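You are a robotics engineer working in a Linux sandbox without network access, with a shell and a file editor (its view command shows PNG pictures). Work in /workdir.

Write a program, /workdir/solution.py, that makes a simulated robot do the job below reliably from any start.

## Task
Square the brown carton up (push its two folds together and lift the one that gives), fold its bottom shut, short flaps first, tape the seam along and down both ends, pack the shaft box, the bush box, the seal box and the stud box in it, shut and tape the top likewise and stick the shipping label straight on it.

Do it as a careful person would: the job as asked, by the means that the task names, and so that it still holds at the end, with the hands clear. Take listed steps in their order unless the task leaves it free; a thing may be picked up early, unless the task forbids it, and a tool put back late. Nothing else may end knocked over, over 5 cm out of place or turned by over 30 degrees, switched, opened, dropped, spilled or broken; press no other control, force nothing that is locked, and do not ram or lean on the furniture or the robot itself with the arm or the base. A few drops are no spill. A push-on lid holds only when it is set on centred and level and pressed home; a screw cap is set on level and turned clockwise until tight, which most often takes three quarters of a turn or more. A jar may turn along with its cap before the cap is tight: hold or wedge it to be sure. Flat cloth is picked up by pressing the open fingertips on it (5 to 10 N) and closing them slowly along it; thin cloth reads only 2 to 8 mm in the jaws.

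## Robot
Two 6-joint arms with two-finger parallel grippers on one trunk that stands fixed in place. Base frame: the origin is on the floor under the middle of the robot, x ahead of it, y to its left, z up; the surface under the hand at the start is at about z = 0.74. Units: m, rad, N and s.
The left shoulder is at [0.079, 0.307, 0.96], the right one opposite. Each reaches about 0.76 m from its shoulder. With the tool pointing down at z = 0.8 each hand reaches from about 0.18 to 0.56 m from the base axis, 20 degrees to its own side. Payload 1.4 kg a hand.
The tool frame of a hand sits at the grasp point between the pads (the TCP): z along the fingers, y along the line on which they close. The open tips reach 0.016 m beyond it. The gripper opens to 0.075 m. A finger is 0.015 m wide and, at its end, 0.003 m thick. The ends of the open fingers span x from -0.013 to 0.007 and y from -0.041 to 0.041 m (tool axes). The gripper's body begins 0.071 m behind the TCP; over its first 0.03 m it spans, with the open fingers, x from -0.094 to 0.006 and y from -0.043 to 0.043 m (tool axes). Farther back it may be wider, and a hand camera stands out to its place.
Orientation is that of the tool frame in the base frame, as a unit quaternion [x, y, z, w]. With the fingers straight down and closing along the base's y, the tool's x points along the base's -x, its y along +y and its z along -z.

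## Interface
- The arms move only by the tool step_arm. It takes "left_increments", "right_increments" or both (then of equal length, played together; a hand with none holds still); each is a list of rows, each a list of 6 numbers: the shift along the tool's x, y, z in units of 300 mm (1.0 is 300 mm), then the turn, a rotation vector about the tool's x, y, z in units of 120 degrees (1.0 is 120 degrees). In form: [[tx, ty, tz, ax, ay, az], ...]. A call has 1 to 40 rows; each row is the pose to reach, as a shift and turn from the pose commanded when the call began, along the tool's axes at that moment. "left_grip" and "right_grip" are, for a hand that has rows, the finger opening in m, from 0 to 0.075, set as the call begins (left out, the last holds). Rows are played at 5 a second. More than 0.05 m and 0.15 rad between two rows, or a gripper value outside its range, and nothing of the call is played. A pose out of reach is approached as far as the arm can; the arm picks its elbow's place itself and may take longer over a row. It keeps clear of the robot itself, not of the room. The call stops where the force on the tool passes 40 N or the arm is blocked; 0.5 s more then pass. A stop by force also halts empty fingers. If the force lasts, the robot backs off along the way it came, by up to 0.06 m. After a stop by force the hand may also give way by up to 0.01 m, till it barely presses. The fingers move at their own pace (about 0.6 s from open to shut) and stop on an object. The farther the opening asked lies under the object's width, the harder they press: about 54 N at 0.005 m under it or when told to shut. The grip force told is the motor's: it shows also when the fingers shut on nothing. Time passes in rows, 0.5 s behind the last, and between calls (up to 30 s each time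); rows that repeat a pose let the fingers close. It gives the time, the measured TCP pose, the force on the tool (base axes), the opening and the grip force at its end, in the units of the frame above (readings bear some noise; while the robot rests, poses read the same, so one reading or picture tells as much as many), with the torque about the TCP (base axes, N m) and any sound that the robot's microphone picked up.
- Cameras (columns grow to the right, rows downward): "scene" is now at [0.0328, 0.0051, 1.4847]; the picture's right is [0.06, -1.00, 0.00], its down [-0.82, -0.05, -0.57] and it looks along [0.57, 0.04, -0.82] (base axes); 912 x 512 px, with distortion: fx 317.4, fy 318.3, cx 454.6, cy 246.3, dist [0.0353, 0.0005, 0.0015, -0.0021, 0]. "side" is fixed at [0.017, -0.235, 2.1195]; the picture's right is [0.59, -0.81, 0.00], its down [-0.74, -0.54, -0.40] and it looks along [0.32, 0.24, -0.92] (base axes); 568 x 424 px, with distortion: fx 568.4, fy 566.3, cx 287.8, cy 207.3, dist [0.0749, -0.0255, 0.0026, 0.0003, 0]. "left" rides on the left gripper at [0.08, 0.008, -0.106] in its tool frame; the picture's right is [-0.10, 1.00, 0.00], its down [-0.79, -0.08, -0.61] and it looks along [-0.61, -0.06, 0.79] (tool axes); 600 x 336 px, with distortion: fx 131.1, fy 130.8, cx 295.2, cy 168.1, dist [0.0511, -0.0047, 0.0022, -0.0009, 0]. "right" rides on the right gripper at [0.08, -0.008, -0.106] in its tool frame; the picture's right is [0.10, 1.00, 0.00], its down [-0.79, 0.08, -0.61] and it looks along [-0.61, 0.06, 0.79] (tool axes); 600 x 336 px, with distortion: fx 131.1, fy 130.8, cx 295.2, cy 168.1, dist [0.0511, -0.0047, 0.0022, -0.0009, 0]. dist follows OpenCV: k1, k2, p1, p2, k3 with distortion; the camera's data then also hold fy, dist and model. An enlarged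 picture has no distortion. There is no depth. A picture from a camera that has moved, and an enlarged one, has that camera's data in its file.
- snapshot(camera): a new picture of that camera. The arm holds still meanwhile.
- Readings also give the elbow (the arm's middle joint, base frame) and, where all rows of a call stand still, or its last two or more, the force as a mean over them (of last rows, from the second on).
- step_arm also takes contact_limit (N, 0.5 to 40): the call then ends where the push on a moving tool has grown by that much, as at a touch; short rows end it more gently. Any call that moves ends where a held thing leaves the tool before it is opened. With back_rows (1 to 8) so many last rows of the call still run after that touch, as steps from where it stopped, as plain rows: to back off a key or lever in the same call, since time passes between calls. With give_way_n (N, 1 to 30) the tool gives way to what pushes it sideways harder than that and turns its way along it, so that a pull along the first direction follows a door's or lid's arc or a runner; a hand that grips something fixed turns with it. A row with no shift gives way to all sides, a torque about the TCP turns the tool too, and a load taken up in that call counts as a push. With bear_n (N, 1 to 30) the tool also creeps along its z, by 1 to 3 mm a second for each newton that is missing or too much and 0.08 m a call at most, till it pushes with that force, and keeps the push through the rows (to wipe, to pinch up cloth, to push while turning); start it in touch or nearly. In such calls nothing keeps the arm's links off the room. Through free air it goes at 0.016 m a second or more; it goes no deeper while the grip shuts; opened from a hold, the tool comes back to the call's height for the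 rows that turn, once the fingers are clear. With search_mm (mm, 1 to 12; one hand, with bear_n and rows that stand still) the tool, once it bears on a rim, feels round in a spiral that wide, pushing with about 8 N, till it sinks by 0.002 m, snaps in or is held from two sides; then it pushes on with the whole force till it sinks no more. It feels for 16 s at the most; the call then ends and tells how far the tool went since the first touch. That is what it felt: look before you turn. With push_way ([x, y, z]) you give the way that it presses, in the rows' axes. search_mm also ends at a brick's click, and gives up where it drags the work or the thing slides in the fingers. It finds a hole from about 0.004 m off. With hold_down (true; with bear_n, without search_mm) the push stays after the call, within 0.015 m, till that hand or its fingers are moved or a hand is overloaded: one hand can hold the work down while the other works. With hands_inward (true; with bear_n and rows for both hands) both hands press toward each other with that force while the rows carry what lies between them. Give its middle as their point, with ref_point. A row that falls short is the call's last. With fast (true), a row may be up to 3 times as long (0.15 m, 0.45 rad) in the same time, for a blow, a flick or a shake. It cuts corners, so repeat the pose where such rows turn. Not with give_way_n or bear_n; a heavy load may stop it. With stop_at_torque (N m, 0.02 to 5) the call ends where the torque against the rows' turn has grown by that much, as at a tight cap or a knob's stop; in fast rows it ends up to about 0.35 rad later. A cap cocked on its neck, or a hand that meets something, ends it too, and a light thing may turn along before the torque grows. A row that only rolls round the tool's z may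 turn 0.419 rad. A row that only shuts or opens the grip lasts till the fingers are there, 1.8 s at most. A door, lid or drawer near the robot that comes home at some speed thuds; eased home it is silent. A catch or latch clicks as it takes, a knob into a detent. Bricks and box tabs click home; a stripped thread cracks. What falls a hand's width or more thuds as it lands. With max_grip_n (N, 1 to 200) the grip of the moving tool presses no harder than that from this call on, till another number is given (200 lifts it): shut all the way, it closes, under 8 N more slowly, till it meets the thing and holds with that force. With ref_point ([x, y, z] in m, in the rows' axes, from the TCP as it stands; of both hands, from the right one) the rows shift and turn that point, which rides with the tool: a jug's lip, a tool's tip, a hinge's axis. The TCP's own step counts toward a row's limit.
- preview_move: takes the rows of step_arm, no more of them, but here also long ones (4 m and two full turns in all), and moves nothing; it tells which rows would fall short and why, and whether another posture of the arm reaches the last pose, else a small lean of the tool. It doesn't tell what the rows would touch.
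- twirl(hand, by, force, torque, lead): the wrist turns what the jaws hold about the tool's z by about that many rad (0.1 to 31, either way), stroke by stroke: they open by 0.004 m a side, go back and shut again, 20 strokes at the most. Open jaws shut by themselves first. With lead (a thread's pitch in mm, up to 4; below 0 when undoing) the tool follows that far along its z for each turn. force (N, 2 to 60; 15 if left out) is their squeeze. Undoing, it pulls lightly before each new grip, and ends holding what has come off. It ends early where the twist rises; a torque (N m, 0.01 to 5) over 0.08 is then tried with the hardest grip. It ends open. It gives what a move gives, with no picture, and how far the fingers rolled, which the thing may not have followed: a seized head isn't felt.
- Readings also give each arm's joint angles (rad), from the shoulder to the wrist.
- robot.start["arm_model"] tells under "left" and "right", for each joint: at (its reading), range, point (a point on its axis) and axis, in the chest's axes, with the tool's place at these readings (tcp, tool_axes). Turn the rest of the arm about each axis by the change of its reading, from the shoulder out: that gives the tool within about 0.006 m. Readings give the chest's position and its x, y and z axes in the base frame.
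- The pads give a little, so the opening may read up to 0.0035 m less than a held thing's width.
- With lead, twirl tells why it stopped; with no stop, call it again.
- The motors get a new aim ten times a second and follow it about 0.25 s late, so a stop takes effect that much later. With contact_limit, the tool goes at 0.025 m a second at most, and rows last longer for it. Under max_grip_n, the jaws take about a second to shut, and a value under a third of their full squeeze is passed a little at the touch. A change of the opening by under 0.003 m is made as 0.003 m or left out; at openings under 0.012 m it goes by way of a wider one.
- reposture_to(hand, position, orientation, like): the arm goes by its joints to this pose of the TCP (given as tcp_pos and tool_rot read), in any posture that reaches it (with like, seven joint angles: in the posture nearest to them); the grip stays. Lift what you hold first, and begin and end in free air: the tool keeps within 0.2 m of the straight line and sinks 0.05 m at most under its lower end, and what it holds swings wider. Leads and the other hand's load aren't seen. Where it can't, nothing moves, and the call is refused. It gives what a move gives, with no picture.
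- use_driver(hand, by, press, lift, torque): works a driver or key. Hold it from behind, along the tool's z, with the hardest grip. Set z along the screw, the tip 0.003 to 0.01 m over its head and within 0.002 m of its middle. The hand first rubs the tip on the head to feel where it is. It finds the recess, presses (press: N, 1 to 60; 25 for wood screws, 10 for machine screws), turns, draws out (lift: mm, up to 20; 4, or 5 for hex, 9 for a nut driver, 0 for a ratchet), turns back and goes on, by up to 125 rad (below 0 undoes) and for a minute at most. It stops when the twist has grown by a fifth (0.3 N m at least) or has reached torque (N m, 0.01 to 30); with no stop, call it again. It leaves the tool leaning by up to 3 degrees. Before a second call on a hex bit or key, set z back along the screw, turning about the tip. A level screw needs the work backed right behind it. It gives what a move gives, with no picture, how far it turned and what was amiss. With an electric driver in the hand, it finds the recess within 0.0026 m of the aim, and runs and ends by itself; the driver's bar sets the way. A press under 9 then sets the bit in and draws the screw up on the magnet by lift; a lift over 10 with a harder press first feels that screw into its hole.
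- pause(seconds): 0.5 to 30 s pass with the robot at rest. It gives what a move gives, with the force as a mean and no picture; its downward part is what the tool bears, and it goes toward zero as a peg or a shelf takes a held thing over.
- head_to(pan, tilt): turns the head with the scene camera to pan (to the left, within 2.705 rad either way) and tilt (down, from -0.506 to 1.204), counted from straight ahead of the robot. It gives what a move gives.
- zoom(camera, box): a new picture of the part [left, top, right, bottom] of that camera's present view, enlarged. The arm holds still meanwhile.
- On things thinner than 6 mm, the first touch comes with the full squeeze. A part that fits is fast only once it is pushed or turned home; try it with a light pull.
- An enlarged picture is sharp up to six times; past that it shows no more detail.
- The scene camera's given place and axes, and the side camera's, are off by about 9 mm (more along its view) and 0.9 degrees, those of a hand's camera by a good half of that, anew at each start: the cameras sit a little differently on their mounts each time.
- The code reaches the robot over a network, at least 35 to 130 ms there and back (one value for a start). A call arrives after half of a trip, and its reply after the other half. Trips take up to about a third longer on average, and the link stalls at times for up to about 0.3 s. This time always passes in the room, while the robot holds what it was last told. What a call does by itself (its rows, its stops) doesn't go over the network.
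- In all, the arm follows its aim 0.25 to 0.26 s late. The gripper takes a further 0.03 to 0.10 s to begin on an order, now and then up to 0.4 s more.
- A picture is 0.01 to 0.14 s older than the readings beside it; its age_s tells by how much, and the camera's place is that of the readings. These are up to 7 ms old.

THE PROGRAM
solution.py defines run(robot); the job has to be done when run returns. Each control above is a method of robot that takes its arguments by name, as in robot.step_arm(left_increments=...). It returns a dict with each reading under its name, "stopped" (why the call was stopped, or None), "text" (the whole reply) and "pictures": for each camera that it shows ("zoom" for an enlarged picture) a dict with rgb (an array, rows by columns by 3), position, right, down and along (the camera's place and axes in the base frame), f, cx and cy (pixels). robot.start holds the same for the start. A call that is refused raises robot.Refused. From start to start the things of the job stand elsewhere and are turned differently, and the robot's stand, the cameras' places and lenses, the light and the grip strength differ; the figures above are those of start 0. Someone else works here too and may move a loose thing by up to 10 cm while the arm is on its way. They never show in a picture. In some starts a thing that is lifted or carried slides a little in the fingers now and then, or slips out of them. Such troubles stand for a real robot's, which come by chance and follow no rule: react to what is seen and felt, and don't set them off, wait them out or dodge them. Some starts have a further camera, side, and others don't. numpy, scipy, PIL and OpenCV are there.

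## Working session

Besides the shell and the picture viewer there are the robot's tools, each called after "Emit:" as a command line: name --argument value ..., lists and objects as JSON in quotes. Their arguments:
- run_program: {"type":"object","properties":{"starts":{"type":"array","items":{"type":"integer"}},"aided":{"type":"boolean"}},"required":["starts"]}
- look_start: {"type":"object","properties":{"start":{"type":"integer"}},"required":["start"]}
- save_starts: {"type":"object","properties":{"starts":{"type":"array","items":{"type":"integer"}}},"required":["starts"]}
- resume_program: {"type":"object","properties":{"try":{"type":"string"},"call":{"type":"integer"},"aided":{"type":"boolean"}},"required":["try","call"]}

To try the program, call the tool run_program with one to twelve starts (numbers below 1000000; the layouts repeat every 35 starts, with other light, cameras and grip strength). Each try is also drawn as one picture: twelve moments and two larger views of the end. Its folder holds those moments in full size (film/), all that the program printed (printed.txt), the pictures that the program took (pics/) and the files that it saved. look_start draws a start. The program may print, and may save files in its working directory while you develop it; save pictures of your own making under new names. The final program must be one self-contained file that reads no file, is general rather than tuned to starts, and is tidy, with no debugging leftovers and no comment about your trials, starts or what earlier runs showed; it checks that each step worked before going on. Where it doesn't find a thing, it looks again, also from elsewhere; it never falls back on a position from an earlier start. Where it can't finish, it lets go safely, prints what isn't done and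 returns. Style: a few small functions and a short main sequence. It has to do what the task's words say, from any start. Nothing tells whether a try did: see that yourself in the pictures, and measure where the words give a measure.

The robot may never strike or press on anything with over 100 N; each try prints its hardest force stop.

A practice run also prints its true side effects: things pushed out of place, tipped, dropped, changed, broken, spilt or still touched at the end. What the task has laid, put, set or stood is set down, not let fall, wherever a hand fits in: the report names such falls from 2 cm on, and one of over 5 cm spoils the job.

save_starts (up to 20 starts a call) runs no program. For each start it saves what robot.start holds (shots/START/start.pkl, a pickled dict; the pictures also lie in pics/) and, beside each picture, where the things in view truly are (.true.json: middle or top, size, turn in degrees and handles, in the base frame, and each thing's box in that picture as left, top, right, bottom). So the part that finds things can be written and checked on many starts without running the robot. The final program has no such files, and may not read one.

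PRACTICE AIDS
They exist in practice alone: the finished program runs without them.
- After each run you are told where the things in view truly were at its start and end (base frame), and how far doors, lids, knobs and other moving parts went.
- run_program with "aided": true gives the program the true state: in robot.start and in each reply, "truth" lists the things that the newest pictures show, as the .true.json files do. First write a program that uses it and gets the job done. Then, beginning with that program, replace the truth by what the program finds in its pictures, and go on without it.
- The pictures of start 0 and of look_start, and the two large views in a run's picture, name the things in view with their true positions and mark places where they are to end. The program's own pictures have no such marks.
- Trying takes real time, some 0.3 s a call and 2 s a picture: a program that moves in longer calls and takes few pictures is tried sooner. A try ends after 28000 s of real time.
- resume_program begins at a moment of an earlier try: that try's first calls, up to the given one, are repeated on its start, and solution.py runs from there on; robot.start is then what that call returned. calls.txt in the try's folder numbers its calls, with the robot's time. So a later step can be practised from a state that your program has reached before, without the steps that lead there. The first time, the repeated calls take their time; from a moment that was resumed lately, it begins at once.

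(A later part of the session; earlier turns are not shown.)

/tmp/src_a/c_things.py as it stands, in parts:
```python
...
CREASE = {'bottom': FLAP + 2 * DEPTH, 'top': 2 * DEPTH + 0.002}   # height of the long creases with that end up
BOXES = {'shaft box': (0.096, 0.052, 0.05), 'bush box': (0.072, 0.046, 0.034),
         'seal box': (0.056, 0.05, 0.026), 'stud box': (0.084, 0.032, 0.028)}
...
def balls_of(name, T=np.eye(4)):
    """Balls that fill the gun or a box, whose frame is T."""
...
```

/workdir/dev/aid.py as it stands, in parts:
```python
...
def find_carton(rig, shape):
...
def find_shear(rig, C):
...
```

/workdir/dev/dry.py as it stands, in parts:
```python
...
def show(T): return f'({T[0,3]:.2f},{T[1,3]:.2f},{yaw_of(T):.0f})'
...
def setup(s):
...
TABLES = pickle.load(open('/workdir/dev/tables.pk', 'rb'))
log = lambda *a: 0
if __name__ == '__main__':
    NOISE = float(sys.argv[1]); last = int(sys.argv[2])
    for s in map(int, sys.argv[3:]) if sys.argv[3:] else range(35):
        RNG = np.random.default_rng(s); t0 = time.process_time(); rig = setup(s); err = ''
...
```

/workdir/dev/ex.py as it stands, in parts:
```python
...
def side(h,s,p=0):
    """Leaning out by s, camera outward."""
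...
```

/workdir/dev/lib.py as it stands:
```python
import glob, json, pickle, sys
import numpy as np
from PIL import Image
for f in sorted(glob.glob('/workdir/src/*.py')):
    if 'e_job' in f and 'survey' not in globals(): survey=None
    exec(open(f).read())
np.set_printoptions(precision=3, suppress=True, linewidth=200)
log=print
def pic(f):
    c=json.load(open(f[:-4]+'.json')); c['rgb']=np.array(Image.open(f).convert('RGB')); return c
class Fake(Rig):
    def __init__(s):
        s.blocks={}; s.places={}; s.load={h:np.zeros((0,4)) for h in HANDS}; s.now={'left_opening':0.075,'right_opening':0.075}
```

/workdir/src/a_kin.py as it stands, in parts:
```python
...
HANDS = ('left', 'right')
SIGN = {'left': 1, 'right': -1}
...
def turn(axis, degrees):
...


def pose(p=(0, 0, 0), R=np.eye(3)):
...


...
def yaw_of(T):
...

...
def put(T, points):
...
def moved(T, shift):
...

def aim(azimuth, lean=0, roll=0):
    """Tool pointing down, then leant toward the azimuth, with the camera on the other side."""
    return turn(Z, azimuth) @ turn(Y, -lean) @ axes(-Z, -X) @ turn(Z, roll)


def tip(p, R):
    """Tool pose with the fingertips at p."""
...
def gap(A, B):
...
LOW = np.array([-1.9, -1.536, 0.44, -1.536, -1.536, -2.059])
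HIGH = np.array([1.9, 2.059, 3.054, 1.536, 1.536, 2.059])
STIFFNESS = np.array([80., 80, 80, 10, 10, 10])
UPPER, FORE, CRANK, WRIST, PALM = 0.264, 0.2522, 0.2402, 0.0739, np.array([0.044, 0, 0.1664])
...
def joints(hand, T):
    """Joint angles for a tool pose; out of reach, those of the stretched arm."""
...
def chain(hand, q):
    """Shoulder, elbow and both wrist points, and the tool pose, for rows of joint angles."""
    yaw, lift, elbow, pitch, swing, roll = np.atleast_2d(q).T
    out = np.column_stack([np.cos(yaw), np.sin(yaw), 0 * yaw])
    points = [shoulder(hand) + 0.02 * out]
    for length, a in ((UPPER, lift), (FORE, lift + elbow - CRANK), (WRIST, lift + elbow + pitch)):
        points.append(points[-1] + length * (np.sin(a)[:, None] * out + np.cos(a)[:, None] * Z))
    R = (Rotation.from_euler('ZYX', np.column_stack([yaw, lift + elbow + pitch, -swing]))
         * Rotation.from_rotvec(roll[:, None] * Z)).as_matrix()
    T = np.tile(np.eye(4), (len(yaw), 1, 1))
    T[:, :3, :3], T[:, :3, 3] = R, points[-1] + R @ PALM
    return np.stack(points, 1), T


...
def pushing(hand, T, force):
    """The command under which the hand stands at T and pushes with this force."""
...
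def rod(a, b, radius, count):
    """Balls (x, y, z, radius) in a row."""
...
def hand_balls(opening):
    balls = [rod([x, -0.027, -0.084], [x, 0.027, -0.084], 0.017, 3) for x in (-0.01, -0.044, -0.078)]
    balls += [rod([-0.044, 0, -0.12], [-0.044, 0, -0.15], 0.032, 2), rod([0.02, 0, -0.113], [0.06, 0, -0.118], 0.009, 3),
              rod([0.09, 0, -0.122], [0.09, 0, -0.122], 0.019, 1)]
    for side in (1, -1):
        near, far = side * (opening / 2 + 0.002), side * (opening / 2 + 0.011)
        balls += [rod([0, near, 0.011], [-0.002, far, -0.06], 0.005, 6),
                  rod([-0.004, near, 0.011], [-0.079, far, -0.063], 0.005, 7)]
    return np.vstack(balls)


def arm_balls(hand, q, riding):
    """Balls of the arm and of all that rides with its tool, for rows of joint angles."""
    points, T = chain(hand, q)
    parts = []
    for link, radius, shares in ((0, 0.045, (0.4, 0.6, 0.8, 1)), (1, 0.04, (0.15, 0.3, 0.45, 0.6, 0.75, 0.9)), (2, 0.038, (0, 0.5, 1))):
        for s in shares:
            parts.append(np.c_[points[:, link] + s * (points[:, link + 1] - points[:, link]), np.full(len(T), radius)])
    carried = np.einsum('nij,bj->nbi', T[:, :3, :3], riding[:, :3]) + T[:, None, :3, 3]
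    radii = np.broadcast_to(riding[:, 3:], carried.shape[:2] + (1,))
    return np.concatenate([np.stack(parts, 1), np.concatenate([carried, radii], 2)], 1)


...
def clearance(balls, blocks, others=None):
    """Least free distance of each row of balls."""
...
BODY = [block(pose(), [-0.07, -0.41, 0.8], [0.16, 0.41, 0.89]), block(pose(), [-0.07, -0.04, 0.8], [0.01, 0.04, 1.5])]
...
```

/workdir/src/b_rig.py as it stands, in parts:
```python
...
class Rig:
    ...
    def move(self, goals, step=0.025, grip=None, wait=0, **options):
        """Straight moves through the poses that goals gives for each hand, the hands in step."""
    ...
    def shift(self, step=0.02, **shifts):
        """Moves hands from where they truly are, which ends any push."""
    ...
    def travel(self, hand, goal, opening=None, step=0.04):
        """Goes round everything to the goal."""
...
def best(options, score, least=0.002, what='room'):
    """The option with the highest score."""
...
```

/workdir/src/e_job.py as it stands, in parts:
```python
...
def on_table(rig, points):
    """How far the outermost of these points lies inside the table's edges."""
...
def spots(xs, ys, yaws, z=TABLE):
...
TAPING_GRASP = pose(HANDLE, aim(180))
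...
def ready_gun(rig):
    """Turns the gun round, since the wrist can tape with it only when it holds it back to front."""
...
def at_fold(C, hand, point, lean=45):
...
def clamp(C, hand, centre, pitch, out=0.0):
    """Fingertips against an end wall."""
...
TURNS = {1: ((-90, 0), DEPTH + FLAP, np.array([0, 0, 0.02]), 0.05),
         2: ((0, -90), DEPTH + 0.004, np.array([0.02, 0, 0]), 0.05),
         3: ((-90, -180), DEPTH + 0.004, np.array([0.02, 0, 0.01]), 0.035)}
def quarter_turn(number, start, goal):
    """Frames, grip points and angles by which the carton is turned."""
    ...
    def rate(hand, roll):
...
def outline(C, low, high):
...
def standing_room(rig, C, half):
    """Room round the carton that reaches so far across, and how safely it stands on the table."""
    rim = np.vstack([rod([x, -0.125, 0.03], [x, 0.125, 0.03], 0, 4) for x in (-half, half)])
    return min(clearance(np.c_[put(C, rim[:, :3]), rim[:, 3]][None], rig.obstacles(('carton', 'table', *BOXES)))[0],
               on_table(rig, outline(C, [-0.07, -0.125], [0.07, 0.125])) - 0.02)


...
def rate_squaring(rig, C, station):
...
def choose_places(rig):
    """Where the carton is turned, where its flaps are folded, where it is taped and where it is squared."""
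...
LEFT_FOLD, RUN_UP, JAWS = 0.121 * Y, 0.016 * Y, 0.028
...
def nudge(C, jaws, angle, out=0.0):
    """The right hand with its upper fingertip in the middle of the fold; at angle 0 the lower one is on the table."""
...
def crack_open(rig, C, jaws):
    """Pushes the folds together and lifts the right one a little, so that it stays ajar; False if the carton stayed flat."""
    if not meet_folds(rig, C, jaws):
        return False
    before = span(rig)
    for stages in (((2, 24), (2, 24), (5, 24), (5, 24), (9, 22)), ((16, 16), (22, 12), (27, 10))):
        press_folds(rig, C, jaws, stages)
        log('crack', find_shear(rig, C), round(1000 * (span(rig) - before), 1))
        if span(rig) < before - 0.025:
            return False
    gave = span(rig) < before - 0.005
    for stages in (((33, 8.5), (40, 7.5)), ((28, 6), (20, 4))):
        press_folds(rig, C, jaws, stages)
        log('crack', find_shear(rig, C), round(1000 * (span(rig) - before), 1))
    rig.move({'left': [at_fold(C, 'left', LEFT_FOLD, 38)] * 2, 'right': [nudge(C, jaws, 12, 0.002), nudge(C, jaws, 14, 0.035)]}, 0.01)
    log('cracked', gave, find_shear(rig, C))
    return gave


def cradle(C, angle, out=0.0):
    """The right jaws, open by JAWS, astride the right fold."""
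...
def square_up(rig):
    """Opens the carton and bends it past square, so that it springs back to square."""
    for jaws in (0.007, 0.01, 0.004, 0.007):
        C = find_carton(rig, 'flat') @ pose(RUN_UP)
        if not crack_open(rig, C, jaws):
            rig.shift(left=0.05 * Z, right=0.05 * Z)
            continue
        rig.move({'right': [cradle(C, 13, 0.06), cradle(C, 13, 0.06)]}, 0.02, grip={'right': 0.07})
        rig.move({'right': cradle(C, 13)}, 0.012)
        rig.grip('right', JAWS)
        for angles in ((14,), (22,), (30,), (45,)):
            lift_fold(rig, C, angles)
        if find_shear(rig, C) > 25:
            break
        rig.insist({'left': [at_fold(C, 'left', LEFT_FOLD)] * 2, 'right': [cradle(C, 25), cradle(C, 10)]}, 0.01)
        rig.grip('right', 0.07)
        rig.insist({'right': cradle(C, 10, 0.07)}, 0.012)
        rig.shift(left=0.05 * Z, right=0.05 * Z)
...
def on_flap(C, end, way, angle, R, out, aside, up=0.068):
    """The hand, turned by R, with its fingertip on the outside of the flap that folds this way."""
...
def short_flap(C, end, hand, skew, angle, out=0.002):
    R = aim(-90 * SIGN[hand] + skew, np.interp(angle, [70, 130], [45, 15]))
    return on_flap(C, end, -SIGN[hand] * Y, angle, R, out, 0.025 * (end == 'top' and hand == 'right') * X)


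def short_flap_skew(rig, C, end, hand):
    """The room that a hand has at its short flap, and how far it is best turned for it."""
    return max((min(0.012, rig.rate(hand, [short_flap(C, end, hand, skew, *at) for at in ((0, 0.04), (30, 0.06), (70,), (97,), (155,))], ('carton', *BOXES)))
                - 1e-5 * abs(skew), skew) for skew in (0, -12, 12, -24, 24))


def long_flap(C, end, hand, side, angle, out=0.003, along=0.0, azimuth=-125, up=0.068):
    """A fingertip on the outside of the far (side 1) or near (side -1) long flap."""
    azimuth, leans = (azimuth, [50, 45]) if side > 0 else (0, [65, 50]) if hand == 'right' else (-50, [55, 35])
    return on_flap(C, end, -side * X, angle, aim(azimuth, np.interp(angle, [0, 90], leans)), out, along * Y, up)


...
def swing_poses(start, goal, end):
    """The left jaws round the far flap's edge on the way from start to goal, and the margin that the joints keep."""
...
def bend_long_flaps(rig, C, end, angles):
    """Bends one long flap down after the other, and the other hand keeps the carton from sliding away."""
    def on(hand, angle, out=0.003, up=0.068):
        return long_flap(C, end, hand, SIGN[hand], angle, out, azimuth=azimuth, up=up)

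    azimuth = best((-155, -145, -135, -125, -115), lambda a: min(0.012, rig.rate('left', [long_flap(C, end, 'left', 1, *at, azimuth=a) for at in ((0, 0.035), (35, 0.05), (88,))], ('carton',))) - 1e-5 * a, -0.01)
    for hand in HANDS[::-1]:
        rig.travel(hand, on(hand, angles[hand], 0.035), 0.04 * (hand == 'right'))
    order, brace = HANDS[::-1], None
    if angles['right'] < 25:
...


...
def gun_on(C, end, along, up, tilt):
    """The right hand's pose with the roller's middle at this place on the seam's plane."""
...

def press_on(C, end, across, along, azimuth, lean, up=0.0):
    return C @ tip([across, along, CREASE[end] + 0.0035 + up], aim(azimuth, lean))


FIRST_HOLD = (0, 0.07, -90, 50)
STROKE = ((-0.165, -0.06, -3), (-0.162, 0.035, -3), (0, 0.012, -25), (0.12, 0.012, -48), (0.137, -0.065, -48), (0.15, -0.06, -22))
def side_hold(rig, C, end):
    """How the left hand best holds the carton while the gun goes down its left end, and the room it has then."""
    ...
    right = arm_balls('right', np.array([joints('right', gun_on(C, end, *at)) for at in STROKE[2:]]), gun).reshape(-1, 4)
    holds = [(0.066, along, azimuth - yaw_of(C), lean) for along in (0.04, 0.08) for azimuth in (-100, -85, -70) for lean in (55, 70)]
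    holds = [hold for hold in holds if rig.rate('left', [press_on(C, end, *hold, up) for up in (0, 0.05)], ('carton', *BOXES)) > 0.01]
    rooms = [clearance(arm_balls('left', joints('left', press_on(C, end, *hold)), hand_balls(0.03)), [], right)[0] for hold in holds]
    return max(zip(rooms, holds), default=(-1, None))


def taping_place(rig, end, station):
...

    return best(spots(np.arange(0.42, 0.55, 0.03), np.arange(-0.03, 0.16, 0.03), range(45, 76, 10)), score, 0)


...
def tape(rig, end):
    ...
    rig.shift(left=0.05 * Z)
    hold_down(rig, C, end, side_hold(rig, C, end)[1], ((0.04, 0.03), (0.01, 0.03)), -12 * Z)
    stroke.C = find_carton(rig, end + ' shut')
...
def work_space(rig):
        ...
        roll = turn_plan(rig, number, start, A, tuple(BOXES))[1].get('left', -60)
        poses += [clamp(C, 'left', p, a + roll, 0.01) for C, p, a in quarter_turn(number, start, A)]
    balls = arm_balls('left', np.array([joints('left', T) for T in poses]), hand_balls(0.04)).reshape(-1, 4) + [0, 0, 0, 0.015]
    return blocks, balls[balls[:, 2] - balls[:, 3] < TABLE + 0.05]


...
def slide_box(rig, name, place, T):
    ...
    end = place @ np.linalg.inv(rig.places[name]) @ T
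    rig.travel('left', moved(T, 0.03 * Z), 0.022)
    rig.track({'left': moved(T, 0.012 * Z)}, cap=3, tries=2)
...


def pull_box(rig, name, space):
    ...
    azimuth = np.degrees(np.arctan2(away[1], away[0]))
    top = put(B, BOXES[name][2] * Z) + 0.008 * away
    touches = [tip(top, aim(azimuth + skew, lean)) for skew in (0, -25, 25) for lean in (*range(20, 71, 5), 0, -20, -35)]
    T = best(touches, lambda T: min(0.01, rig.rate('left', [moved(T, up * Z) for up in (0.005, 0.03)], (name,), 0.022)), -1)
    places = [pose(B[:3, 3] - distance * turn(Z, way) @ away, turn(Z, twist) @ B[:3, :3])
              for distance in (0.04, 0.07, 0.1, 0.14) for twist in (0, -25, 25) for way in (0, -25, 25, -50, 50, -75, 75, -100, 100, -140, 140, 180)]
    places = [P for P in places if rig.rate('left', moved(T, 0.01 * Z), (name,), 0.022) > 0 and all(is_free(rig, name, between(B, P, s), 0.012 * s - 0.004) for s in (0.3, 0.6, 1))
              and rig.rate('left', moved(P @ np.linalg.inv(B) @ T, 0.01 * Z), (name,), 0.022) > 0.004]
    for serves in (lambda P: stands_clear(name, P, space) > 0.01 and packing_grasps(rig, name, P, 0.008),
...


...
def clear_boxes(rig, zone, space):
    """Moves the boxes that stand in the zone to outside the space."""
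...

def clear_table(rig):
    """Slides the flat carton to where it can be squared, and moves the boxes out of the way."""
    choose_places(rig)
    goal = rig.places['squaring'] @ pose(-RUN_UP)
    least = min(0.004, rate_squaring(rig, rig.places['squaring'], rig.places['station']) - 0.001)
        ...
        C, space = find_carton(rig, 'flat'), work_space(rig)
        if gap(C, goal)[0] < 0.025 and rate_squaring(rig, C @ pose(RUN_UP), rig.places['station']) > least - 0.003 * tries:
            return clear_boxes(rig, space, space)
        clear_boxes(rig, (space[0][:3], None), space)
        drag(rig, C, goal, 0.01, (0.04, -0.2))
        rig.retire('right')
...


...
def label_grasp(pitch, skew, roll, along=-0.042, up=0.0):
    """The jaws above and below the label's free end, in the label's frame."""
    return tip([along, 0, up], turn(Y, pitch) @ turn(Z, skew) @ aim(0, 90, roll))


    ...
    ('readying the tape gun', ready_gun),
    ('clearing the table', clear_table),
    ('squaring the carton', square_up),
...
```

View /workdir/v/a.png

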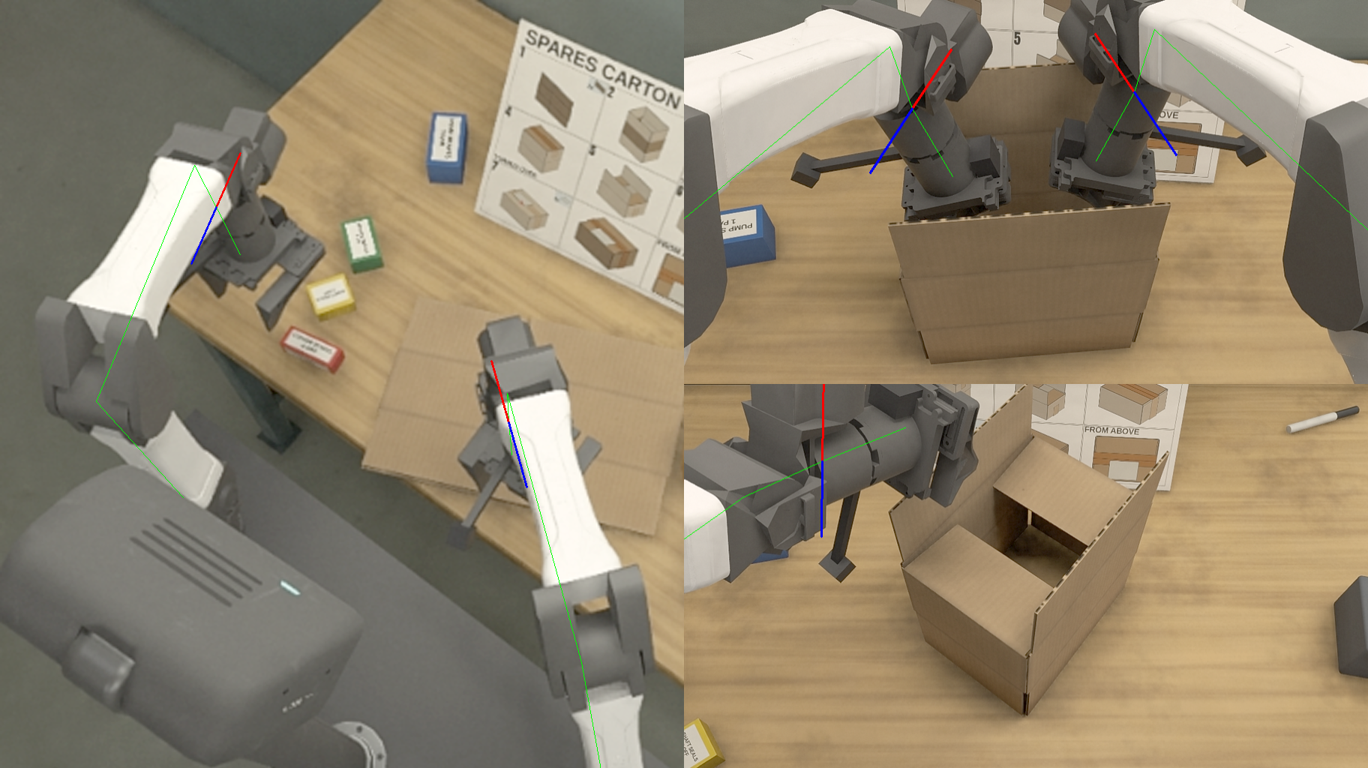

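```bash
cd /workdir; cp -r src /tmp/src_076; python3 - <<'E'
import re
def sub(f, a, b):
    s = open(f).read(); assert s.count(a) == 1, (a, s.count(a)); open(f, 'w').write(s.replace(a, b))
K, J = 'src/a_kin.py', 'src/e_job.py'
sub(K, '''def aim(azimuth, lean=0, roll=0):
    """Tool pointing down, then leant toward the azimuth, with the camera on the other side."""
    return turn(Z, azimuth) @ turn(Y, -lean)''', '''def aim(azimuth, lean=0, side=0, roll=0):
    """Tool pointing down, then leant toward the azimuth, with the camera on the other side, and toward its left."""
    return turn(Z, azimuth) @ turn(X, side) @ turn(Y, -lean)''')
sub(J, "aim(0, 90, roll)", "aim(0, 90, roll=roll)")
sub(K, '''    """Shoulder, elbow and both wrist points, and the tool pose, for rows of joint angles."""''', '''    """Shoulder, elbow, both wrist points and the wrist's motor, and the tool pose, for rows of joint angles."""''')
sub(K, "(WRIST, lift + elbow + pitch)):", "(WRIST, lift + elbow + pitch),\n                      (0.056, lift + elbow + pitch - np.pi / 2)):")
sub(K, "R, points[-1] + R @ PALM", "R, points[3] + R @ PALM")
sub(K, "(2, 0.038, (0, 0.5, 1))):", "(2, 0.038, (0, 0.5, 1)),\n                                 (3, 0.033, (1,))):")
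sub(K, "rod([0.02, 0, -0.113], [0.06, 0, -0.118], 0.009, 3),\n              rod([0.09, 0, -0.122], [0.09, 0, -0.122], 0.019, 1)]", "rod([0.01, 0, -0.128], [0.06, 0, -0.125], 0.009, 4),\n              rod([0.09, 0, -0.123], [0.09, 0, -0.123], 0.02, 1)]")
# flaps
sub(J, "np.interp(angle, [70, 130], [45, 15]))", "np.interp(angle, [0, 30, 70, 130], [60, 45, 45, 15]))")
sub(J, '''    azimuth, leans = (azimuth, [50, 45]) if side > 0 else (0, [65, 50]) if hand == 'right' else (-50, [55, 35])
    return on_flap(C, end, -side * X, angle, aim(azimuth, np.interp(angle, [0, 90], leans)), out, along * Y, up)''',
'''    aims = ((azimuth, 50, 0), (-90, 25, -22)) if side > 0 else ((0, 65, 0), (0, 35, 0)) if hand == 'right' else ((-50, 55, 0), (-50, 35, 0))
    R = aim(*(np.interp(angle, [0, 90], pair) for pair in zip(*aims)))
    return on_flap(C, end, -side * X, angle, R, out, along * Y, up)''')
sub(J, "- 1e-5 * a, -0.01)", "- 1e-5 * a, -0.03)")
# tape
sub(J, '''def press_on(C, end, across, along, azimuth, lean, up=0.0):
    return C @ tip([across, along, CREASE[end] + 0.0035 + up], aim(azimuth, lean))


FIRST_HOLD = (0, 0.07, -90, 50)''', '''def press_on(C, end, across, along, R, up=0.0):
    return C @ tip([across, along, CREASE[end] + 0.0035 + up], R)


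# The fingertips grip only while they stand within some 40 degrees of square to the card.
FIRST_HOLD = (0, 0.088, aim(-90, 34))''')
sub(J, "holds = [(0.066, along, azimuth - yaw_of(C), lean) for along in (0.04, 0.08) for azimuth in (-100, -85, -70) for lean in (55, 70)]",
"holds = [(0.066, along, aim(*angles)) for along in (0, 0.04, 0.08)\n             for angles in ((-90, 25, -22), (-90, 15, -28), (-110, 28, -18), (-135, 33, -8), (-160, 34, 0))]")
sub(J, "return max(zip(rooms, holds), default=(-1, None))", "return max(zip(rooms, holds), key=lambda pair: pair[0], default=(-1, None))")
sub(J, "((0.04, 0.03), (0.01, 0.03)), -12 * Z)", "((0.04, 0), (0.01, 0)), [0, 2, -13])")
sub(J, "hand_balls(0.03)), [], right)", "hand_balls(0)), [], right)")
# boxes
sub(J, '''    top = put(B, BOXES[name][2] * Z) + 0.008 * away
    touches = [tip(top, aim(azimuth + skew, lean)) for skew in (0, -25, 25) for lean in (*range(20, 71, 5), 0, -20, -35)]
    T = best(touches, lambda T: min(0.01, rig.rate('left', [moved(T, up * Z) for up in (0.005, 0.03)], (name,), 0.022)), -1)''',
'''    near = (0.013 - np.array(BOXES[name]) / 2) * np.clip(2 * away @ B[:3, :3], -1, 1)
    touches = [tip(put(B, share * near + BOXES[name][2] * Z) + 0.005 * away, aim(azimuth + skew, lean))
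               for share in (0, 0.35, 0.7, 1) for skew in (0, -25, 25) for lean in (20, 28, 34, 38, 0, -12)]
    T = best(touches, lambda T: min(0.008, rig.rate('left', [moved(T, up * Z) for up in (0.005, 0.025)], (name,), 0.016)), -1)''')
sub(J, "rig.rate('left', moved(T, 0.01 * Z), (name,), 0.022) > 0 and", "rig.rate('left', moved(T, 0.01 * Z), (name,), 0.016) > -0.004 and")
sub(J, "@ T, 0.01 * Z), (name,), 0.022) > 0.004]", "@ T, 0.01 * Z), (name,), 0.016) > 0.004]")
sub(J, "rig.travel('left', moved(T, 0.03 * Z), 0.022)", "rig.travel('left', moved(T, 0.025 * Z), 0.016)")
sub(J, "poses += [clamp(C, 'left', p, a + roll, 0.01) for C, p, a in quarter_turn(number, start, A)]", "poses += [clamp(C, 'left', p, a + roll, out) for C, p, a in quarter_turn(number, start, A) for out in (0, 0.03)]")
sub(J, "+ [0, 0, 0, 0.015]", "+ [0, 0, 0, 0.018]")
sub(J, "if gap(C, goal)[0] < 0.025 and rate_squaring(rig, C @ pose(RUN_UP), rig.places['station']) > least - 0.003 * tries:", "if gap(C, goal)[0] < 0.025 + 0.005 * tries and rate_squaring(rig, C @ pose(RUN_UP), rig.places['station']) > least - 0.003 * tries ** 2:")
# squaring
sub(J, "    rig.move({'left': [at_fold(C, 'left', LEFT_FOLD, 38)] * 2, 'right': [nudge(C, jaws, 12, 0.002), nudge(C, jaws, 14, 0.035)]}, 0.01)\n",
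"    rig.move({'left': at_fold(C, 'left', LEFT_FOLD, 38), 'right': nudge(C, jaws, 20, 0.004)}, 0.01, {'right': 0.07})\n")
sub(J, '''        C = find_carton(rig, 'flat') @ pose(RUN_UP)
        if not crack_open(rig, C, jaws):
            rig.shift(left=0.05 * Z, right=0.05 * Z)
            continue
        rig.move({'right': [cradle(C, 13, 0.06), cradle(C, 13, 0.06)]}, 0.02, grip={'right': 0.07})
        rig.move({'right': cradle(C, 13)}, 0.012)
''', '''        C, out = place_flat(rig) @ pose(RUN_UP), 0
        if find_shear(rig, C) > 5.5:
            stop, out = at_fold(C, 'left', LEFT_FOLD, 38), RUN_UP[1]
            rig.travel('left', moved(stop, 0.035 * Z), 0)
            rig.move({'left': [stop, pushing('left', stop, -7 * Z)]}, 0.008)
            rig.travel('right', cradle(C, 14, 0.07), 0.07)
        elif not crack_open(rig, C, jaws):
            rig.shift(left=0.05 * Z, right=C[:3, :3] @ [0, -0.05, 0.04])
            continue
        rig.move({'right': [cradle(C, 13, 0.05), cradle(C, 13, out)]}, 0.012)
''')
sub(J, '''def clear_table(rig):
    """Slides the flat carton to where it can be squared, and moves the boxes out of the way."""
    choose_places(rig)
''', '''def place_flat(rig):
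    """Slides the flat carton to where it can be squared, and moves the boxes out of the way."""
''')
sub(J, "            return clear_boxes(rig, space, space)\n", "            clear_boxes(rig, space, space)\n            return find_carton(rig, 'flat')\n")
sub(J, "    ('clearing the table', clear_table),", "    ('clearing the table', lambda rig: (choose_places(rig), place_flat(rig))),")
E
cat dev/all.sh; cat dev/x_fetch.py; (time dev/all.sh 1 17) 2>&1 | cut -c1-330
```

```text
#!/bin/bash
# all.sh noise last
cd /workdir; export OMP_NUM_THREADS=1 OPENBLAS_NUM_THREADS=1
python3 dev/dry.py $1 $2 $(seq 0 2 34) > /tmp/d1.txt 2>&1 &
python3 dev/dry.py $1 $2 $(seq 1 2 33) > /tmp/d2.txt 2>&1; wait; cat /tmp/d1.txt /tmp/d2.txt | sort -n | sed "s/[{}']//g; s/<<lambda>//g; s/<<module>//g" | cut -c1-260

def fetch(rig):
    clear_table(rig)
    for name in BOXES:
        try:
            for _ in range(4):
                if packing_grasps(rig, name, find_box(rig, name)): break
                shift_box(rig, name, work_space(rig))
            else: log('FETCH FAILED', name)
        except Trouble as e: log('FETCH', name, e)
def choose(rig):
    if layout(rig) in (0, 1, 10, 13, 23, 26, 5): return STEPS[:2] + (('fetch', fetch),) + STEPS[3:]
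0 t 1024 cpu 36 gun: 6, drag: 5, stud: 2, seal: 2, swin: 4, slid: 1, shaf: 1, bush: 1 (0.38,0.18,17) (0.45,0.12,14) (0.45,0.08,0) (0.45,-0.03,65)  arms -0.021 insist<roll; arms -0.007 tape
1 t 47 cpu 8 gun: 2 FAIL 2 there is no room @best<taping_place<choose_places 
2 t 988 cpu 33 gun: 6, bush: 2, seal: 2, drag: 3, slid: 1, stud: 2, swin: 2, shaf: 2 (0.42,0.15,11) (0.45,0.00,0) (0.45,0.00,0) (0.48,-0.03,65)  arms -0.014 insist<roll; arms 0.004 tape
3 t 1019 cpu 31 gun: 6, drag: 3, seal: 2, stud: 2, swin: 2, slid: 2, shaf: 2, bush: 1 (0.42,0.15,11) (0.45,0.00,0) (0.45,0.00,0) (0.48,-0.03,65)  arms -0.005 insist<roll; arms 0.003 tape
4 t 188 cpu 24 gun: 2, bush: 1, drag: 1, stud: 1, seal: 1, slid: 7 (0.38,0.15,11) (0.45,0.00,0) (0.45,0.00,0) (0.42,-0.03,55) FAIL 2 the boxes could not be moved out of the way @clear_boxes<place_flat 
5 t 983 cpu 30 gun: 6, drag: 3, stud: 2, bush: 2, slid: 2, swin: 2, shaf: 1, seal: 2 (0.42,0.15,11) (0.48,0.06,8) (0.48,0.06,8) (0.48,-0.03,65)  arms -0.005 insist<roll; arms 0.003 tape
6 t 977 cpu 29 gun: 6, seal: 2, drag: 3, shaf: 2, swin: 2, bush: 2, slid: 1, stud: 1 (0.44,0.03,5) (0.48,0.03,4) (0.48,0.03,4) (0.42,-0.03,55)  r feeder -0.006 meet_folds<crack_open; arms -0.021 insist<roll; arms -0.007 tape
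7 t 1007 cpu 31 gun: 6, slid: 2, drag: 3, stud: 2, bush: 2, shaf: 2, swin: 2, seal: 2 (0.46,0.03,5) (0.45,0.00,0) (0.45,0.00,0) (0.48,-0.03,65)  r joint3 -0.093 set_down<park_gun; r gun -0.014 meet_folds<crack_open; r joint3 -0.041 travel<drag; arms -0.021 ins
8 t 493 cpu 20 gun: 3, drag: 4, stud: 1, seal: 1, swin: 1 (0.42,0.15,11) (0.45,0.09,13) (0.45,0.09,13) (0.42,-0.03,55) FAIL 8 the carton stands where it cannot be turned @turn_over<upend 
9 t 976 cpu 32 gun: 6, drag: 3, stud: 2, shaf: 2, slid: 1, bush: 2, swin: 2, seal: 1 (0.40,0.06,11) (0.45,0.00,0) (0.45,0.00,0) (0.42,-0.03,55)  arms -0.021 insist<roll; arms -0.007 tape
10 t 545 cpu 22 gun: 3, drag: 2, stud: 1, swin: 1, slid: 1, shaf: 1, seal: 1 (0.42,0.15,11) (0.45,0.03,4) (0.45,0.03,4) (0.48,-0.03,55) FAIL 10 the bush box cannot be moved @shift_box<take_box<pack r feeder -0.003 turn_over<upend
11 t 966 cpu 28 gun: 6, drag: 3, stud: 2, shaf: 2, swin: 2, slid: 2, bush: 1, seal: 1 (0.38,0.15,11) (0.45,0.00,0) (0.45,0.00,0) (0.42,-0.03,55)  arms -0.021 insist<roll; arms -0.007 tape
12 t 965 cpu 27 gun: 6, seal: 2, drag: 3, bush: 2, shaf: 2, swin: 2, stud: 1 (0.38,0.15,11) (0.42,0.03,5) (0.42,0.03,5) (0.42,-0.03,55)  arms -0.021 insist<roll; arms -0.007 tape
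13 t 1001 cpu 33 gun: 6, drag: 4, seal: 2, swin: 2, slid: 1, shaf: 2, bush: 1, stud: 1 (0.42,0.15,11) (0.45,0.09,13) (0.45,0.09,13) (0.48,-0.03,55)  arms 0.002 insist<let_go; arms -0.005 insist<roll
14 t 949 cpu 27 gun: 6, stud: 2, drag: 3, shaf: 2, swin: 2, bush: 1, seal: 1 (0.44,0.03,5) (0.48,0.03,4) (0.48,0.03,4) (0.42,-0.03,55)  r feeder -0.003 meet_folds<crack_open; arms -0.021 insist<roll; arms -0.007 tape
15 t 966 cpu 29 gun: 6, drag: 3, seal: 2, stud: 2, bush: 2, swin: 2, shaf: 1 (0.38,0.18,17) (0.39,0.12,17) (0.42,0.08,0) (0.42,-0.03,55)  r feeder -0.006 meet_folds<crack_open; r feeder -0.004 turn_over<upend; arms -0.005 insist<roll; arms 0.003 tape
16 t 979 cpu 33 gun: 6, drag: 3, seal: 2, bush: 2, shaf: 2, swin: 2, stud: 1 (0.40,0.03,5) (0.45,0.00,0) (0.45,0.00,0) (0.42,-0.03,55)  l joint3 -0.200 swing_to<fold_long_flaps; arms -0.021 insist<roll; arms -0.007 tape
17 t 1006 cpu 32 gun: 6, drag: 3, stud: 2, seal: 2, bush: 2, swin: 2, slid: 1, shaf: 1 (0.42,0.15,11) (0.45,0.00,0) (0.45,0.00,0) (0.48,-0.03,65)  arms -0.005 insist<roll; arms 0.003 tape
18 t 972 cpu 27 gun: 6, shaf: 2, drag: 4, stud: 2, seal: 2, swin: 2, bush: 1 (0.38,0.15,11) (0.45,0.03,4) (0.45,0.03,4) (0.42,-0.03,55)  arms -0.021 insist<roll; arms -0.007 tape
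19 t 934 cpu 34 gun: 6, drag: 3, seal: 2, swin: 2, shaf: 1, bush: 1, stud: 1 (0.40,0.06,11) (0.45,0.00,0) (0.45,0.00,0) (0.42,-0.03,55)  arms -0.021 insist<roll; arms -0.007 tape
20 t 977 cpu 32 gun: 6, drag: 4, stud: 2, bush: 2, swin: 2, slid: 1, shaf: 1, seal: 1 (0.42,0.15,11) (0.45,0.03,4) (0.45,0.03,4) (0.45,-0.03,65)  arms -0.021 insist<roll; arms -0.007 tape
21 t 49 cpu 7 gun: 2 FAIL 2 there is no room @best<taping_place<choose_places r joint3 -0.147 set_down<park_gun
22 t 928 cpu 30 gun: 6, drag: 3, shaf: 2, swin: 2, bush: 1, seal: 1, stud: 1 (0.40,0.06,11) (0.45,0.00,0) (0.45,0.00,0) (0.42,-0.03,55)  arms -0.021 insist<roll; arms -0.007 tape
23 t 513 cpu 19 gun: 3, drag: 5, seal: 1, swin: 2 (0.38,0.18,17) (0.42,0.15,20) (0.42,0.08,0) (0.48,-0.03,65) FAIL 8 the carton stands where it cannot be turned @turn_over<upend r joint3 -0.200 turn_over; r joint3 -0.175 travel<fold_short_flaps
24 t 961 cpu 30 gun: 6, drag: 3, bush: 2, seal: 2, slid: 1, stud: 2, swin: 2, shaf: 1 (0.38,0.15,11) (0.45,0.03,4) (0.45,0.03,4) (0.42,-0.03,55)  l body -0.007 slide_box<pull_box; arms -0.021 insist<roll; arms -0.007 tape
25 t 994 cpu 29 gun: 6, drag: 3, stud: 2, bush: 2, shaf: 2, swin: 2, seal: 2 (0.40,0.15,11) (0.45,0.00,0) (0.45,0.00,0) (0.42,-0.03,55)  arms -0.021 insist<roll; arms -0.007 tape
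26 t 968 cpu 32 gun: 6, drag: 3, stud: 2, bush: 2, swin: 2, slid: 2, shaf: 1, seal: 1 (0.42,0.15,11) (0.48,0.06,8) (0.48,0.06,8) (0.42,-0.03,55)  r joint3 -0.200 bend<fold_short_flaps; r joint3 -0.200 insist<let_go; arms -0.021 insist<roll; arms -0.007 tape
27 t 978 cpu 31 gun: 6, drag: 3, stud: 2, shaf: 2, swin: 2, bush: 1, slid: 1, seal: 1 (0.42,0.15,11) (0.45,0.09,13) (0.45,0.09,13) (0.45,-0.03,65)  r joint3 -0.200 bend<fold_short_flaps; r joint3 -0.200 insist<let_go; arms -0.005 insist<roll; arms 0.003 tape
28 t 985 cpu 31 gun: 6, drag: 5, stud: 2, seal: 2, bush: 2, swin: 2, shaf: 1 (0.38,0.18,17) (0.45,0.09,13) (0.45,0.09,13) (0.42,-0.03,55)  r joint3 -0.200 bend<fold_short_flaps; r joint3 -0.200 insist<let_go; arms 0.002 insist<let_go; arms -0.021 insist<roll; 
29 t 950 cpu 30 gun: 6, drag: 3, seal: 2, bush: 2, swin: 2, slid: 1, shaf: 1, stud: 1 (0.46,0.03,5) (0.45,0.00,0) (0.45,0.00,0) (0.48,-0.03,65)  r gun -0.011 meet_folds<crack_open; arms -0.021 insist<roll; arms -0.007 tape
30 t 990 cpu 30 gun: 6, drag: 4, stud: 2, bush: 2, slid: 1, swin: 2, shaf: 2, seal: 1 (0.42,0.15,11) (0.48,0.06,8) (0.48,0.06,8) (0.48,-0.03,55)  r joint3 -0.072 bend<fold_short_flaps; arms -0.005 insist<roll; arms 0.003 tape
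31 t 936 cpu 28 gun: 6, drag: 3, stud: 2, swin: 2, shaf: 1, bush: 1, slid: 1, seal: 1 (0.38,0.18,17) (0.45,0.00,0) (0.45,0.00,0) (0.42,-0.03,55)  arms -0.021 insist<roll; arms -0.007 tape
32 t 948 cpu 27 gun: 6, shaf: 2, drag: 3, seal: 2, swin: 2, bush: 1, stud: 1 (0.38,0.18,17) (0.48,0.06,8) (0.48,0.06,8) (0.42,-0.03,55)  arms 0.002 insist<let_go; arms -0.021 insist<roll; arms -0.007 tape
33 t 1004 cpu 32 gun: 6, bush: 2, shaf: 2, drag: 3, stud: 2, seal: 2, swin: 2 (0.42,0.15,11) (0.45,0.00,0) (0.45,0.00,0) (0.42,-0.03,55)  arms -0.021 insist<roll; arms -0.007 tape
34 t 1000 cpu 31 gun: 6, drag: 4, seal: 2, stud: 2, bush: 2, swin: 2, slid: 1, shaf: 1 (0.38,0.18,17) (0.42,0.12,12) (0.42,0.12,12) (0.42,-0.03,55)  r joint3 -0.200 bend<fold_short_flaps; arms 0.003 bend<fold_short_flaps; r joint3 -0.060 insist<let_go; arms -0

real	8m59.026s
user	16m23.112s
sys	0m3.632s
```

```bash
cd /workdir; python3 - <<'E'
s=open('dev/dry.py').read()
s=s.replace("log = lambda *a: 0\n","log = lambda *a: 0\nimport os\nif os.environ.get('NOLEAD'): STIFFNESS = STIFFNESS * 1000\n")
open('dev/dry.py','w').write(s)
s=open('src/e_job.py').read()
s=s.replace("((0, 0.04), (30, 0.06), (70,), (97,), (155,))","((0, 0.04), (30, 0.06), (70,), (97,), (125,), (155,))")
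open('src/e_job.py','w').write(s)
E
cat > /tmp/t4.py <<'E'
import sys; sys.argv=['x']
exec(open('/workdir/dev/dry.py').read().split("if __name__")[0])
NOISE=0; RNG=np.random.default_rng(0)
print({s:np.round(TABLES[s],2).tolist() for s in (1,21,8,23,4,10)})
print('leaflet feet',sorted((round(TABLES[s][3],2),s) for s in TABLES))
for s in (1,21):
  rig=setup(s)
  for end in CREASE:
    out=[]
    for C in spots(np.arange(0.36, 0.55, 0.03), np.arange(-0.06, 0.16, 0.03), range(35, 86, 10)):
        ignore = ('carton', 'table', 'gun') + tuple(BOXES)
        hold = press_on(C, end, *FIRST_HOLD)
        parts=[standing_room(rig, C, 0.1),rig.rate('right', [gun_on(C, end, *at) for at in STROKE], ignore, 0.022, balls_of('gun', np.linalg.inv(TAPING_GRASP))),
                    0.2 * swing_poses(C, C, end)[0], rig.rate('left', [pushing('left', hold, -14 * Z), moved(hold, 0.085 * Z)], ignore, 0.055),
                    *(rig.rate(hand, [long_flap(C, end, hand, SIGN[hand], *at) for at in ((0, 0.035), (35, 0.05), (88,))], ignore) for hand in HANDS)]
        parts.append(side_hold(rig,C,end)[0]-0.01 if min(parts)>-0.02 else 0)
        out.append((min(parts),show(C),np.round(parts,3)))
    print(s,end); [print('  ',*o[1:]) for o in sorted(out,key=lambda o:-o[0])[:5]]
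E
python3 /tmp/t4.py; NOLEAD=1 python3 dev/dry.py 0 7 19 3
```

```text
{1: [0.32, -0.72, 0.57, 0.78, -0.18, 0.24], 21: [0.36, -0.69, 0.6, 0.82, -0.16, 0.26], 8: [0.2, -0.58, 0.71, 0.66, -0.04, 0.38], 23: [0.26, -0.56, 0.73, 0.72, -0.02, 0.4], 4: [0.2, -0.69, 0.6, 0.66, -0.15, 0.27], 10: [0.31, -0.66, 0.63, 0.77, -0.13, 0.29]}
leaflet feet [(0.57, 12), (np.float64(0.64), 25), (np.float64(0.65), 18), (np.float64(0.66), 4), (np.float64(0.66), 8), (np.float64(0.66), 19), (0.66, 32), (np.float64(0.67), 16), (np.float64(0.67), 24), (np.float64(0.67), 28), (np.float64(0.67), 33), (np.float64(0.68), 6), (np.float64(0.68), 11), (np.float64(0.68), 14), (np.float64(0.68), 15), (np.float64(0.68), 22), (np.float64(0.68), 34), (np.float64(0.69), 9), (np.float64(0.69), 26), (np.float64(0.69), 31), (np.float64(0.71), 0), (np.float64(0.72), 5), (np.float64(0.72), 20), (np.float64(0.72), 23), (np.float64(0.72), 27), (np.float64(0.72), 29), (np.float64(0.73), 2), (np.float64(0.73), 3), (np.float64(0.73), 7), (np.float64(0.75), 17), (np.float64(0.76), 30), (np.float64(0.77), 10), (np.float64(0.77), 13), (np.float64(0.78), 1), (np.float64(0.82), 21)]
1 bottom
   (0.51,-0.06,65) [ 0.027 -0.001  0.03   0.053  0.002  0.057  0.034]
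   (0.48,-0.06,55) [-0.003  0.052  0.03   0.061  0.006  0.076  0.026]
   (0.48,-0.03,55) [-0.003  0.054  0.03   0.065  0.024  0.077  0.022]
   (0.48,0.00,55) [-0.003  0.056  0.03   0.067  0.034  0.078  0.011]
   (0.48,0.03,55) [-0.003  0.057  0.03   0.068  0.039  0.08  -0.002]
1 top
   (0.51,0.00,55) [0.027 0.023 0.03  0.095 0.053 0.067 0.024]
   (0.51,0.03,55) [0.027 0.03  0.03  0.093 0.058 0.07  0.022]
   (0.51,0.09,65) [0.027 0.02  0.03  0.071 0.081 0.063 0.024]
   (0.51,0.06,65) [0.027 0.02  0.03  0.073 0.084 0.077 0.029]
   (0.51,0.06,55) [0.027 0.035 0.03  0.092 0.061 0.074 0.017]
21 bottom
   (0.51,-0.06,65) [-0.013 -0.001  0.03   0.053  0.002  0.057  0.034]
   (0.51,-0.03,65) [-0.013 -0.009  0.03   0.058  0.029  0.063  0.034]
   (0.51,-0.06,55) [-0.013  0.053  0.03   0.058 -0.02   0.075  0.022]
   (0.51,-0.06,75) [-0.009 -0.02   0.03   0.043  0.034  0.045  0.034]
   (0.51,-0.06,85) [-0.001 -0.02   0.03   0.026  0.05   0.021  0.036]
21 top
   (0.54,0.03,55) [0.017 0.032 0.03  0.095 0.023 0.078 0.015]
   (0.54,0.00,55) [0.017 0.025 0.03  0.094 0.013 0.079 0.02 ]
   (0.54,0.06,55) [0.017 0.039 0.03  0.096 0.027 0.064 0.01 ]
   (0.54,-0.03,65) [0.017 0.007 0.03  0.089 0.033 0.062 0.034]
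   (0.54,0.09,55) [0.017 0.04  0.03  0.096 0.029 0.048 0.005]
19 t 357 cpu 17 {'gun': 3, 'drag': 1, 'seal': 1, 'swin': 1} (0.40,0.06,11) (0.45,0.00,0) (0.45,0.00,0) (0.42,-0.03,55)  
3 t 383 cpu 15 {'gun': 3, 'drag': 1, 'seal': 1, 'stud': 1, 'swin': 1} (0.42,0.15,11) (0.45,0.00,0) (0.45,0.00,0) (0.48,-0.03,65)  
```

```bash
cd /workdir; python3 - <<'E'
def sub(f, a, b):
    s = open(f).read(); assert s.count(a) == 1, (a, s.count(a)); open(f, 'w').write(s.replace(a, b))
J='src/e_job.py'
sub(J,"on_table(rig, outline(C, [-0.07, -0.125], [0.07, 0.125])) - 0.02)","on_table(rig, outline(C, [-0.04, -0.12], [0.04, 0.12])) - 0.015)")
sub(J,"np.arange(-0.03, 0.16, 0.03), range(45, 76, 10)), score, 0)","np.arange(-0.03, 0.1, 0.03), (45, 53, 60, 67)), score, -0.005)")
E
cat > /tmp/t4.py <<'E'
import sys; sys.argv=['x']
exec(open('/workdir/dev/dry.py').read().split("if __name__")[0])
NOISE=0; RNG=np.random.default_rng(0)
def why(rig,hand,poses,ignore,o):
    q=np.array([joints(hand,T) for T in poses]); m=np.minimum(q-LOW,HIGH-q)
    out=[(0.1*m.min(),f'j{m.min(0).argmin()+1}')]; b=arm_balls(hand,q,hand_balls(o))
    for n,bl in [('body',BODY)]+list(rig.blocks.items()):
        if n in ignore: continue
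        c=np.array([clearance(b[:,k:k+1],bl).min() for k in range(b.shape[1])]); out.append((c.min(),f'{n}#{c.argmin()}'))
    v,w=min(out); return f'{v:.3f} {w}'
for s in (8,23,0,34):
  rig=setup(s); ready_gun(rig); choose_places(rig); A=rig.places['station']; print(s,'feeder',show(rig.places['feeder']),'gun',show(rig.places['gun']),show(A),show(rig.places['squaring']))
  for n in TURNS:
    st=quarter_turn(n,A,A)
    for h in HANDS:
      print('  ',n,h,[why(rig,h,[clamp(C,h,p,a+roll) for C,p,a in st]+[clamp(C,h,p,a+roll,0.02) for C,p,a in (st[0],st[-1])],('carton',*BOXES),TURNS[n][3]) for roll in (-90,-75,-60,-45)])
E
python3 /tmp/t4.py
```

```text
8 feeder (0.44,-0.36,0) gun (0.37,-0.51,180) (0.45,0.09,13) (0.42,0.15,11)
   1 left ['-0.017 j4', '0.008 j5', '0.009 j5', '0.002 j4']
   1 right ['0.010 j5', '-0.010 j4', '-0.050 j4', '-0.068 j4']
   2 left ['-0.017 j4', '0.008 j5', '0.009 j5', '0.002 j4']
   2 right ['0.010 j5', '-0.010 j4', '-0.050 j4', '-0.068 j4']
   3 left ['-0.028 j4', '0.007 j5', '0.004 table#22', '-0.004 table#22']
   3 right ['0.010 j5', '-0.007 j4', '-0.042 j4', '-0.061 j4']
23 feeder (0.52,-0.32,-12) gun (0.43,-0.48,180) (0.39,0.12,20) (0.40,0.15,17)
   1 left ['-0.052 j4', '0.002 j5', '0.007 j5', '0.012 j5']
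   1 right ['0.007 j5', '-0.010 j4', '-0.036 j4', '-0.065 j4']
   2 left ['-0.052 j4', '0.002 j5', '0.007 j5', '0.012 j5']
   2 right ['0.007 j5', '-0.010 j4', '-0.036 j4', '-0.065 j4']
   3 left ['-0.065 j4', '-0.001 j4', '0.004 table#22', '-0.004 table#22']
   3 right ['0.006 feeder#10', '-0.006 j4', '-0.035 j4', '-0.065 j4']
0 feeder (0.46,-0.35,-29) gun (0.40,-0.48,165) (0.45,0.12,14) (0.38,0.18,17)
   1 left ['-0.016 j4', '0.003 j5', '0.007 j4', '-0.008 j4']
   1 right ['0.014 j5', '0.004 j4', '-0.038 j4', '-0.060 j4']
   2 left ['-0.016 j4', '0.003 j5', '0.007 j4', '-0.008 j4']
   2 right ['0.014 j5', '0.004 j4', '-0.038 j4', '-0.060 j4']
   3 left ['-0.027 j4', '0.003 j5', '0.004 table#22', '-0.004 table#22']
   3 right ['0.012 feeder#9', '0.007 j4', '-0.031 j4', '-0.053 j4']
34 feeder (0.49,-0.32,28) gun (0.43,-0.48,180) (0.42,0.12,12) (0.38,0.18,17)
   1 left ['-0.039 j4', '0.003 j5', '0.004 j4', '-0.008 j4']
   1 right ['0.015 feeder#12', '0.014 feeder#12', '0.012 feeder#12', '-0.013 j4']
   2 left ['-0.039 j4', '0.003 j5', '0.004 j4', '-0.008 j4']
   2 right ['0.015 feeder#12', '0.014 feeder#12', '0.012 feeder#12', '-0.013 j4']
   3 left ['-0.035 j4', '0.003 j5', '0.004 table#22', '-0.004 table#22']
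   3 right ['0.005 feeder#12', '0.005 feeder#12', '0.004 table#20', '-0.008 j4']
```

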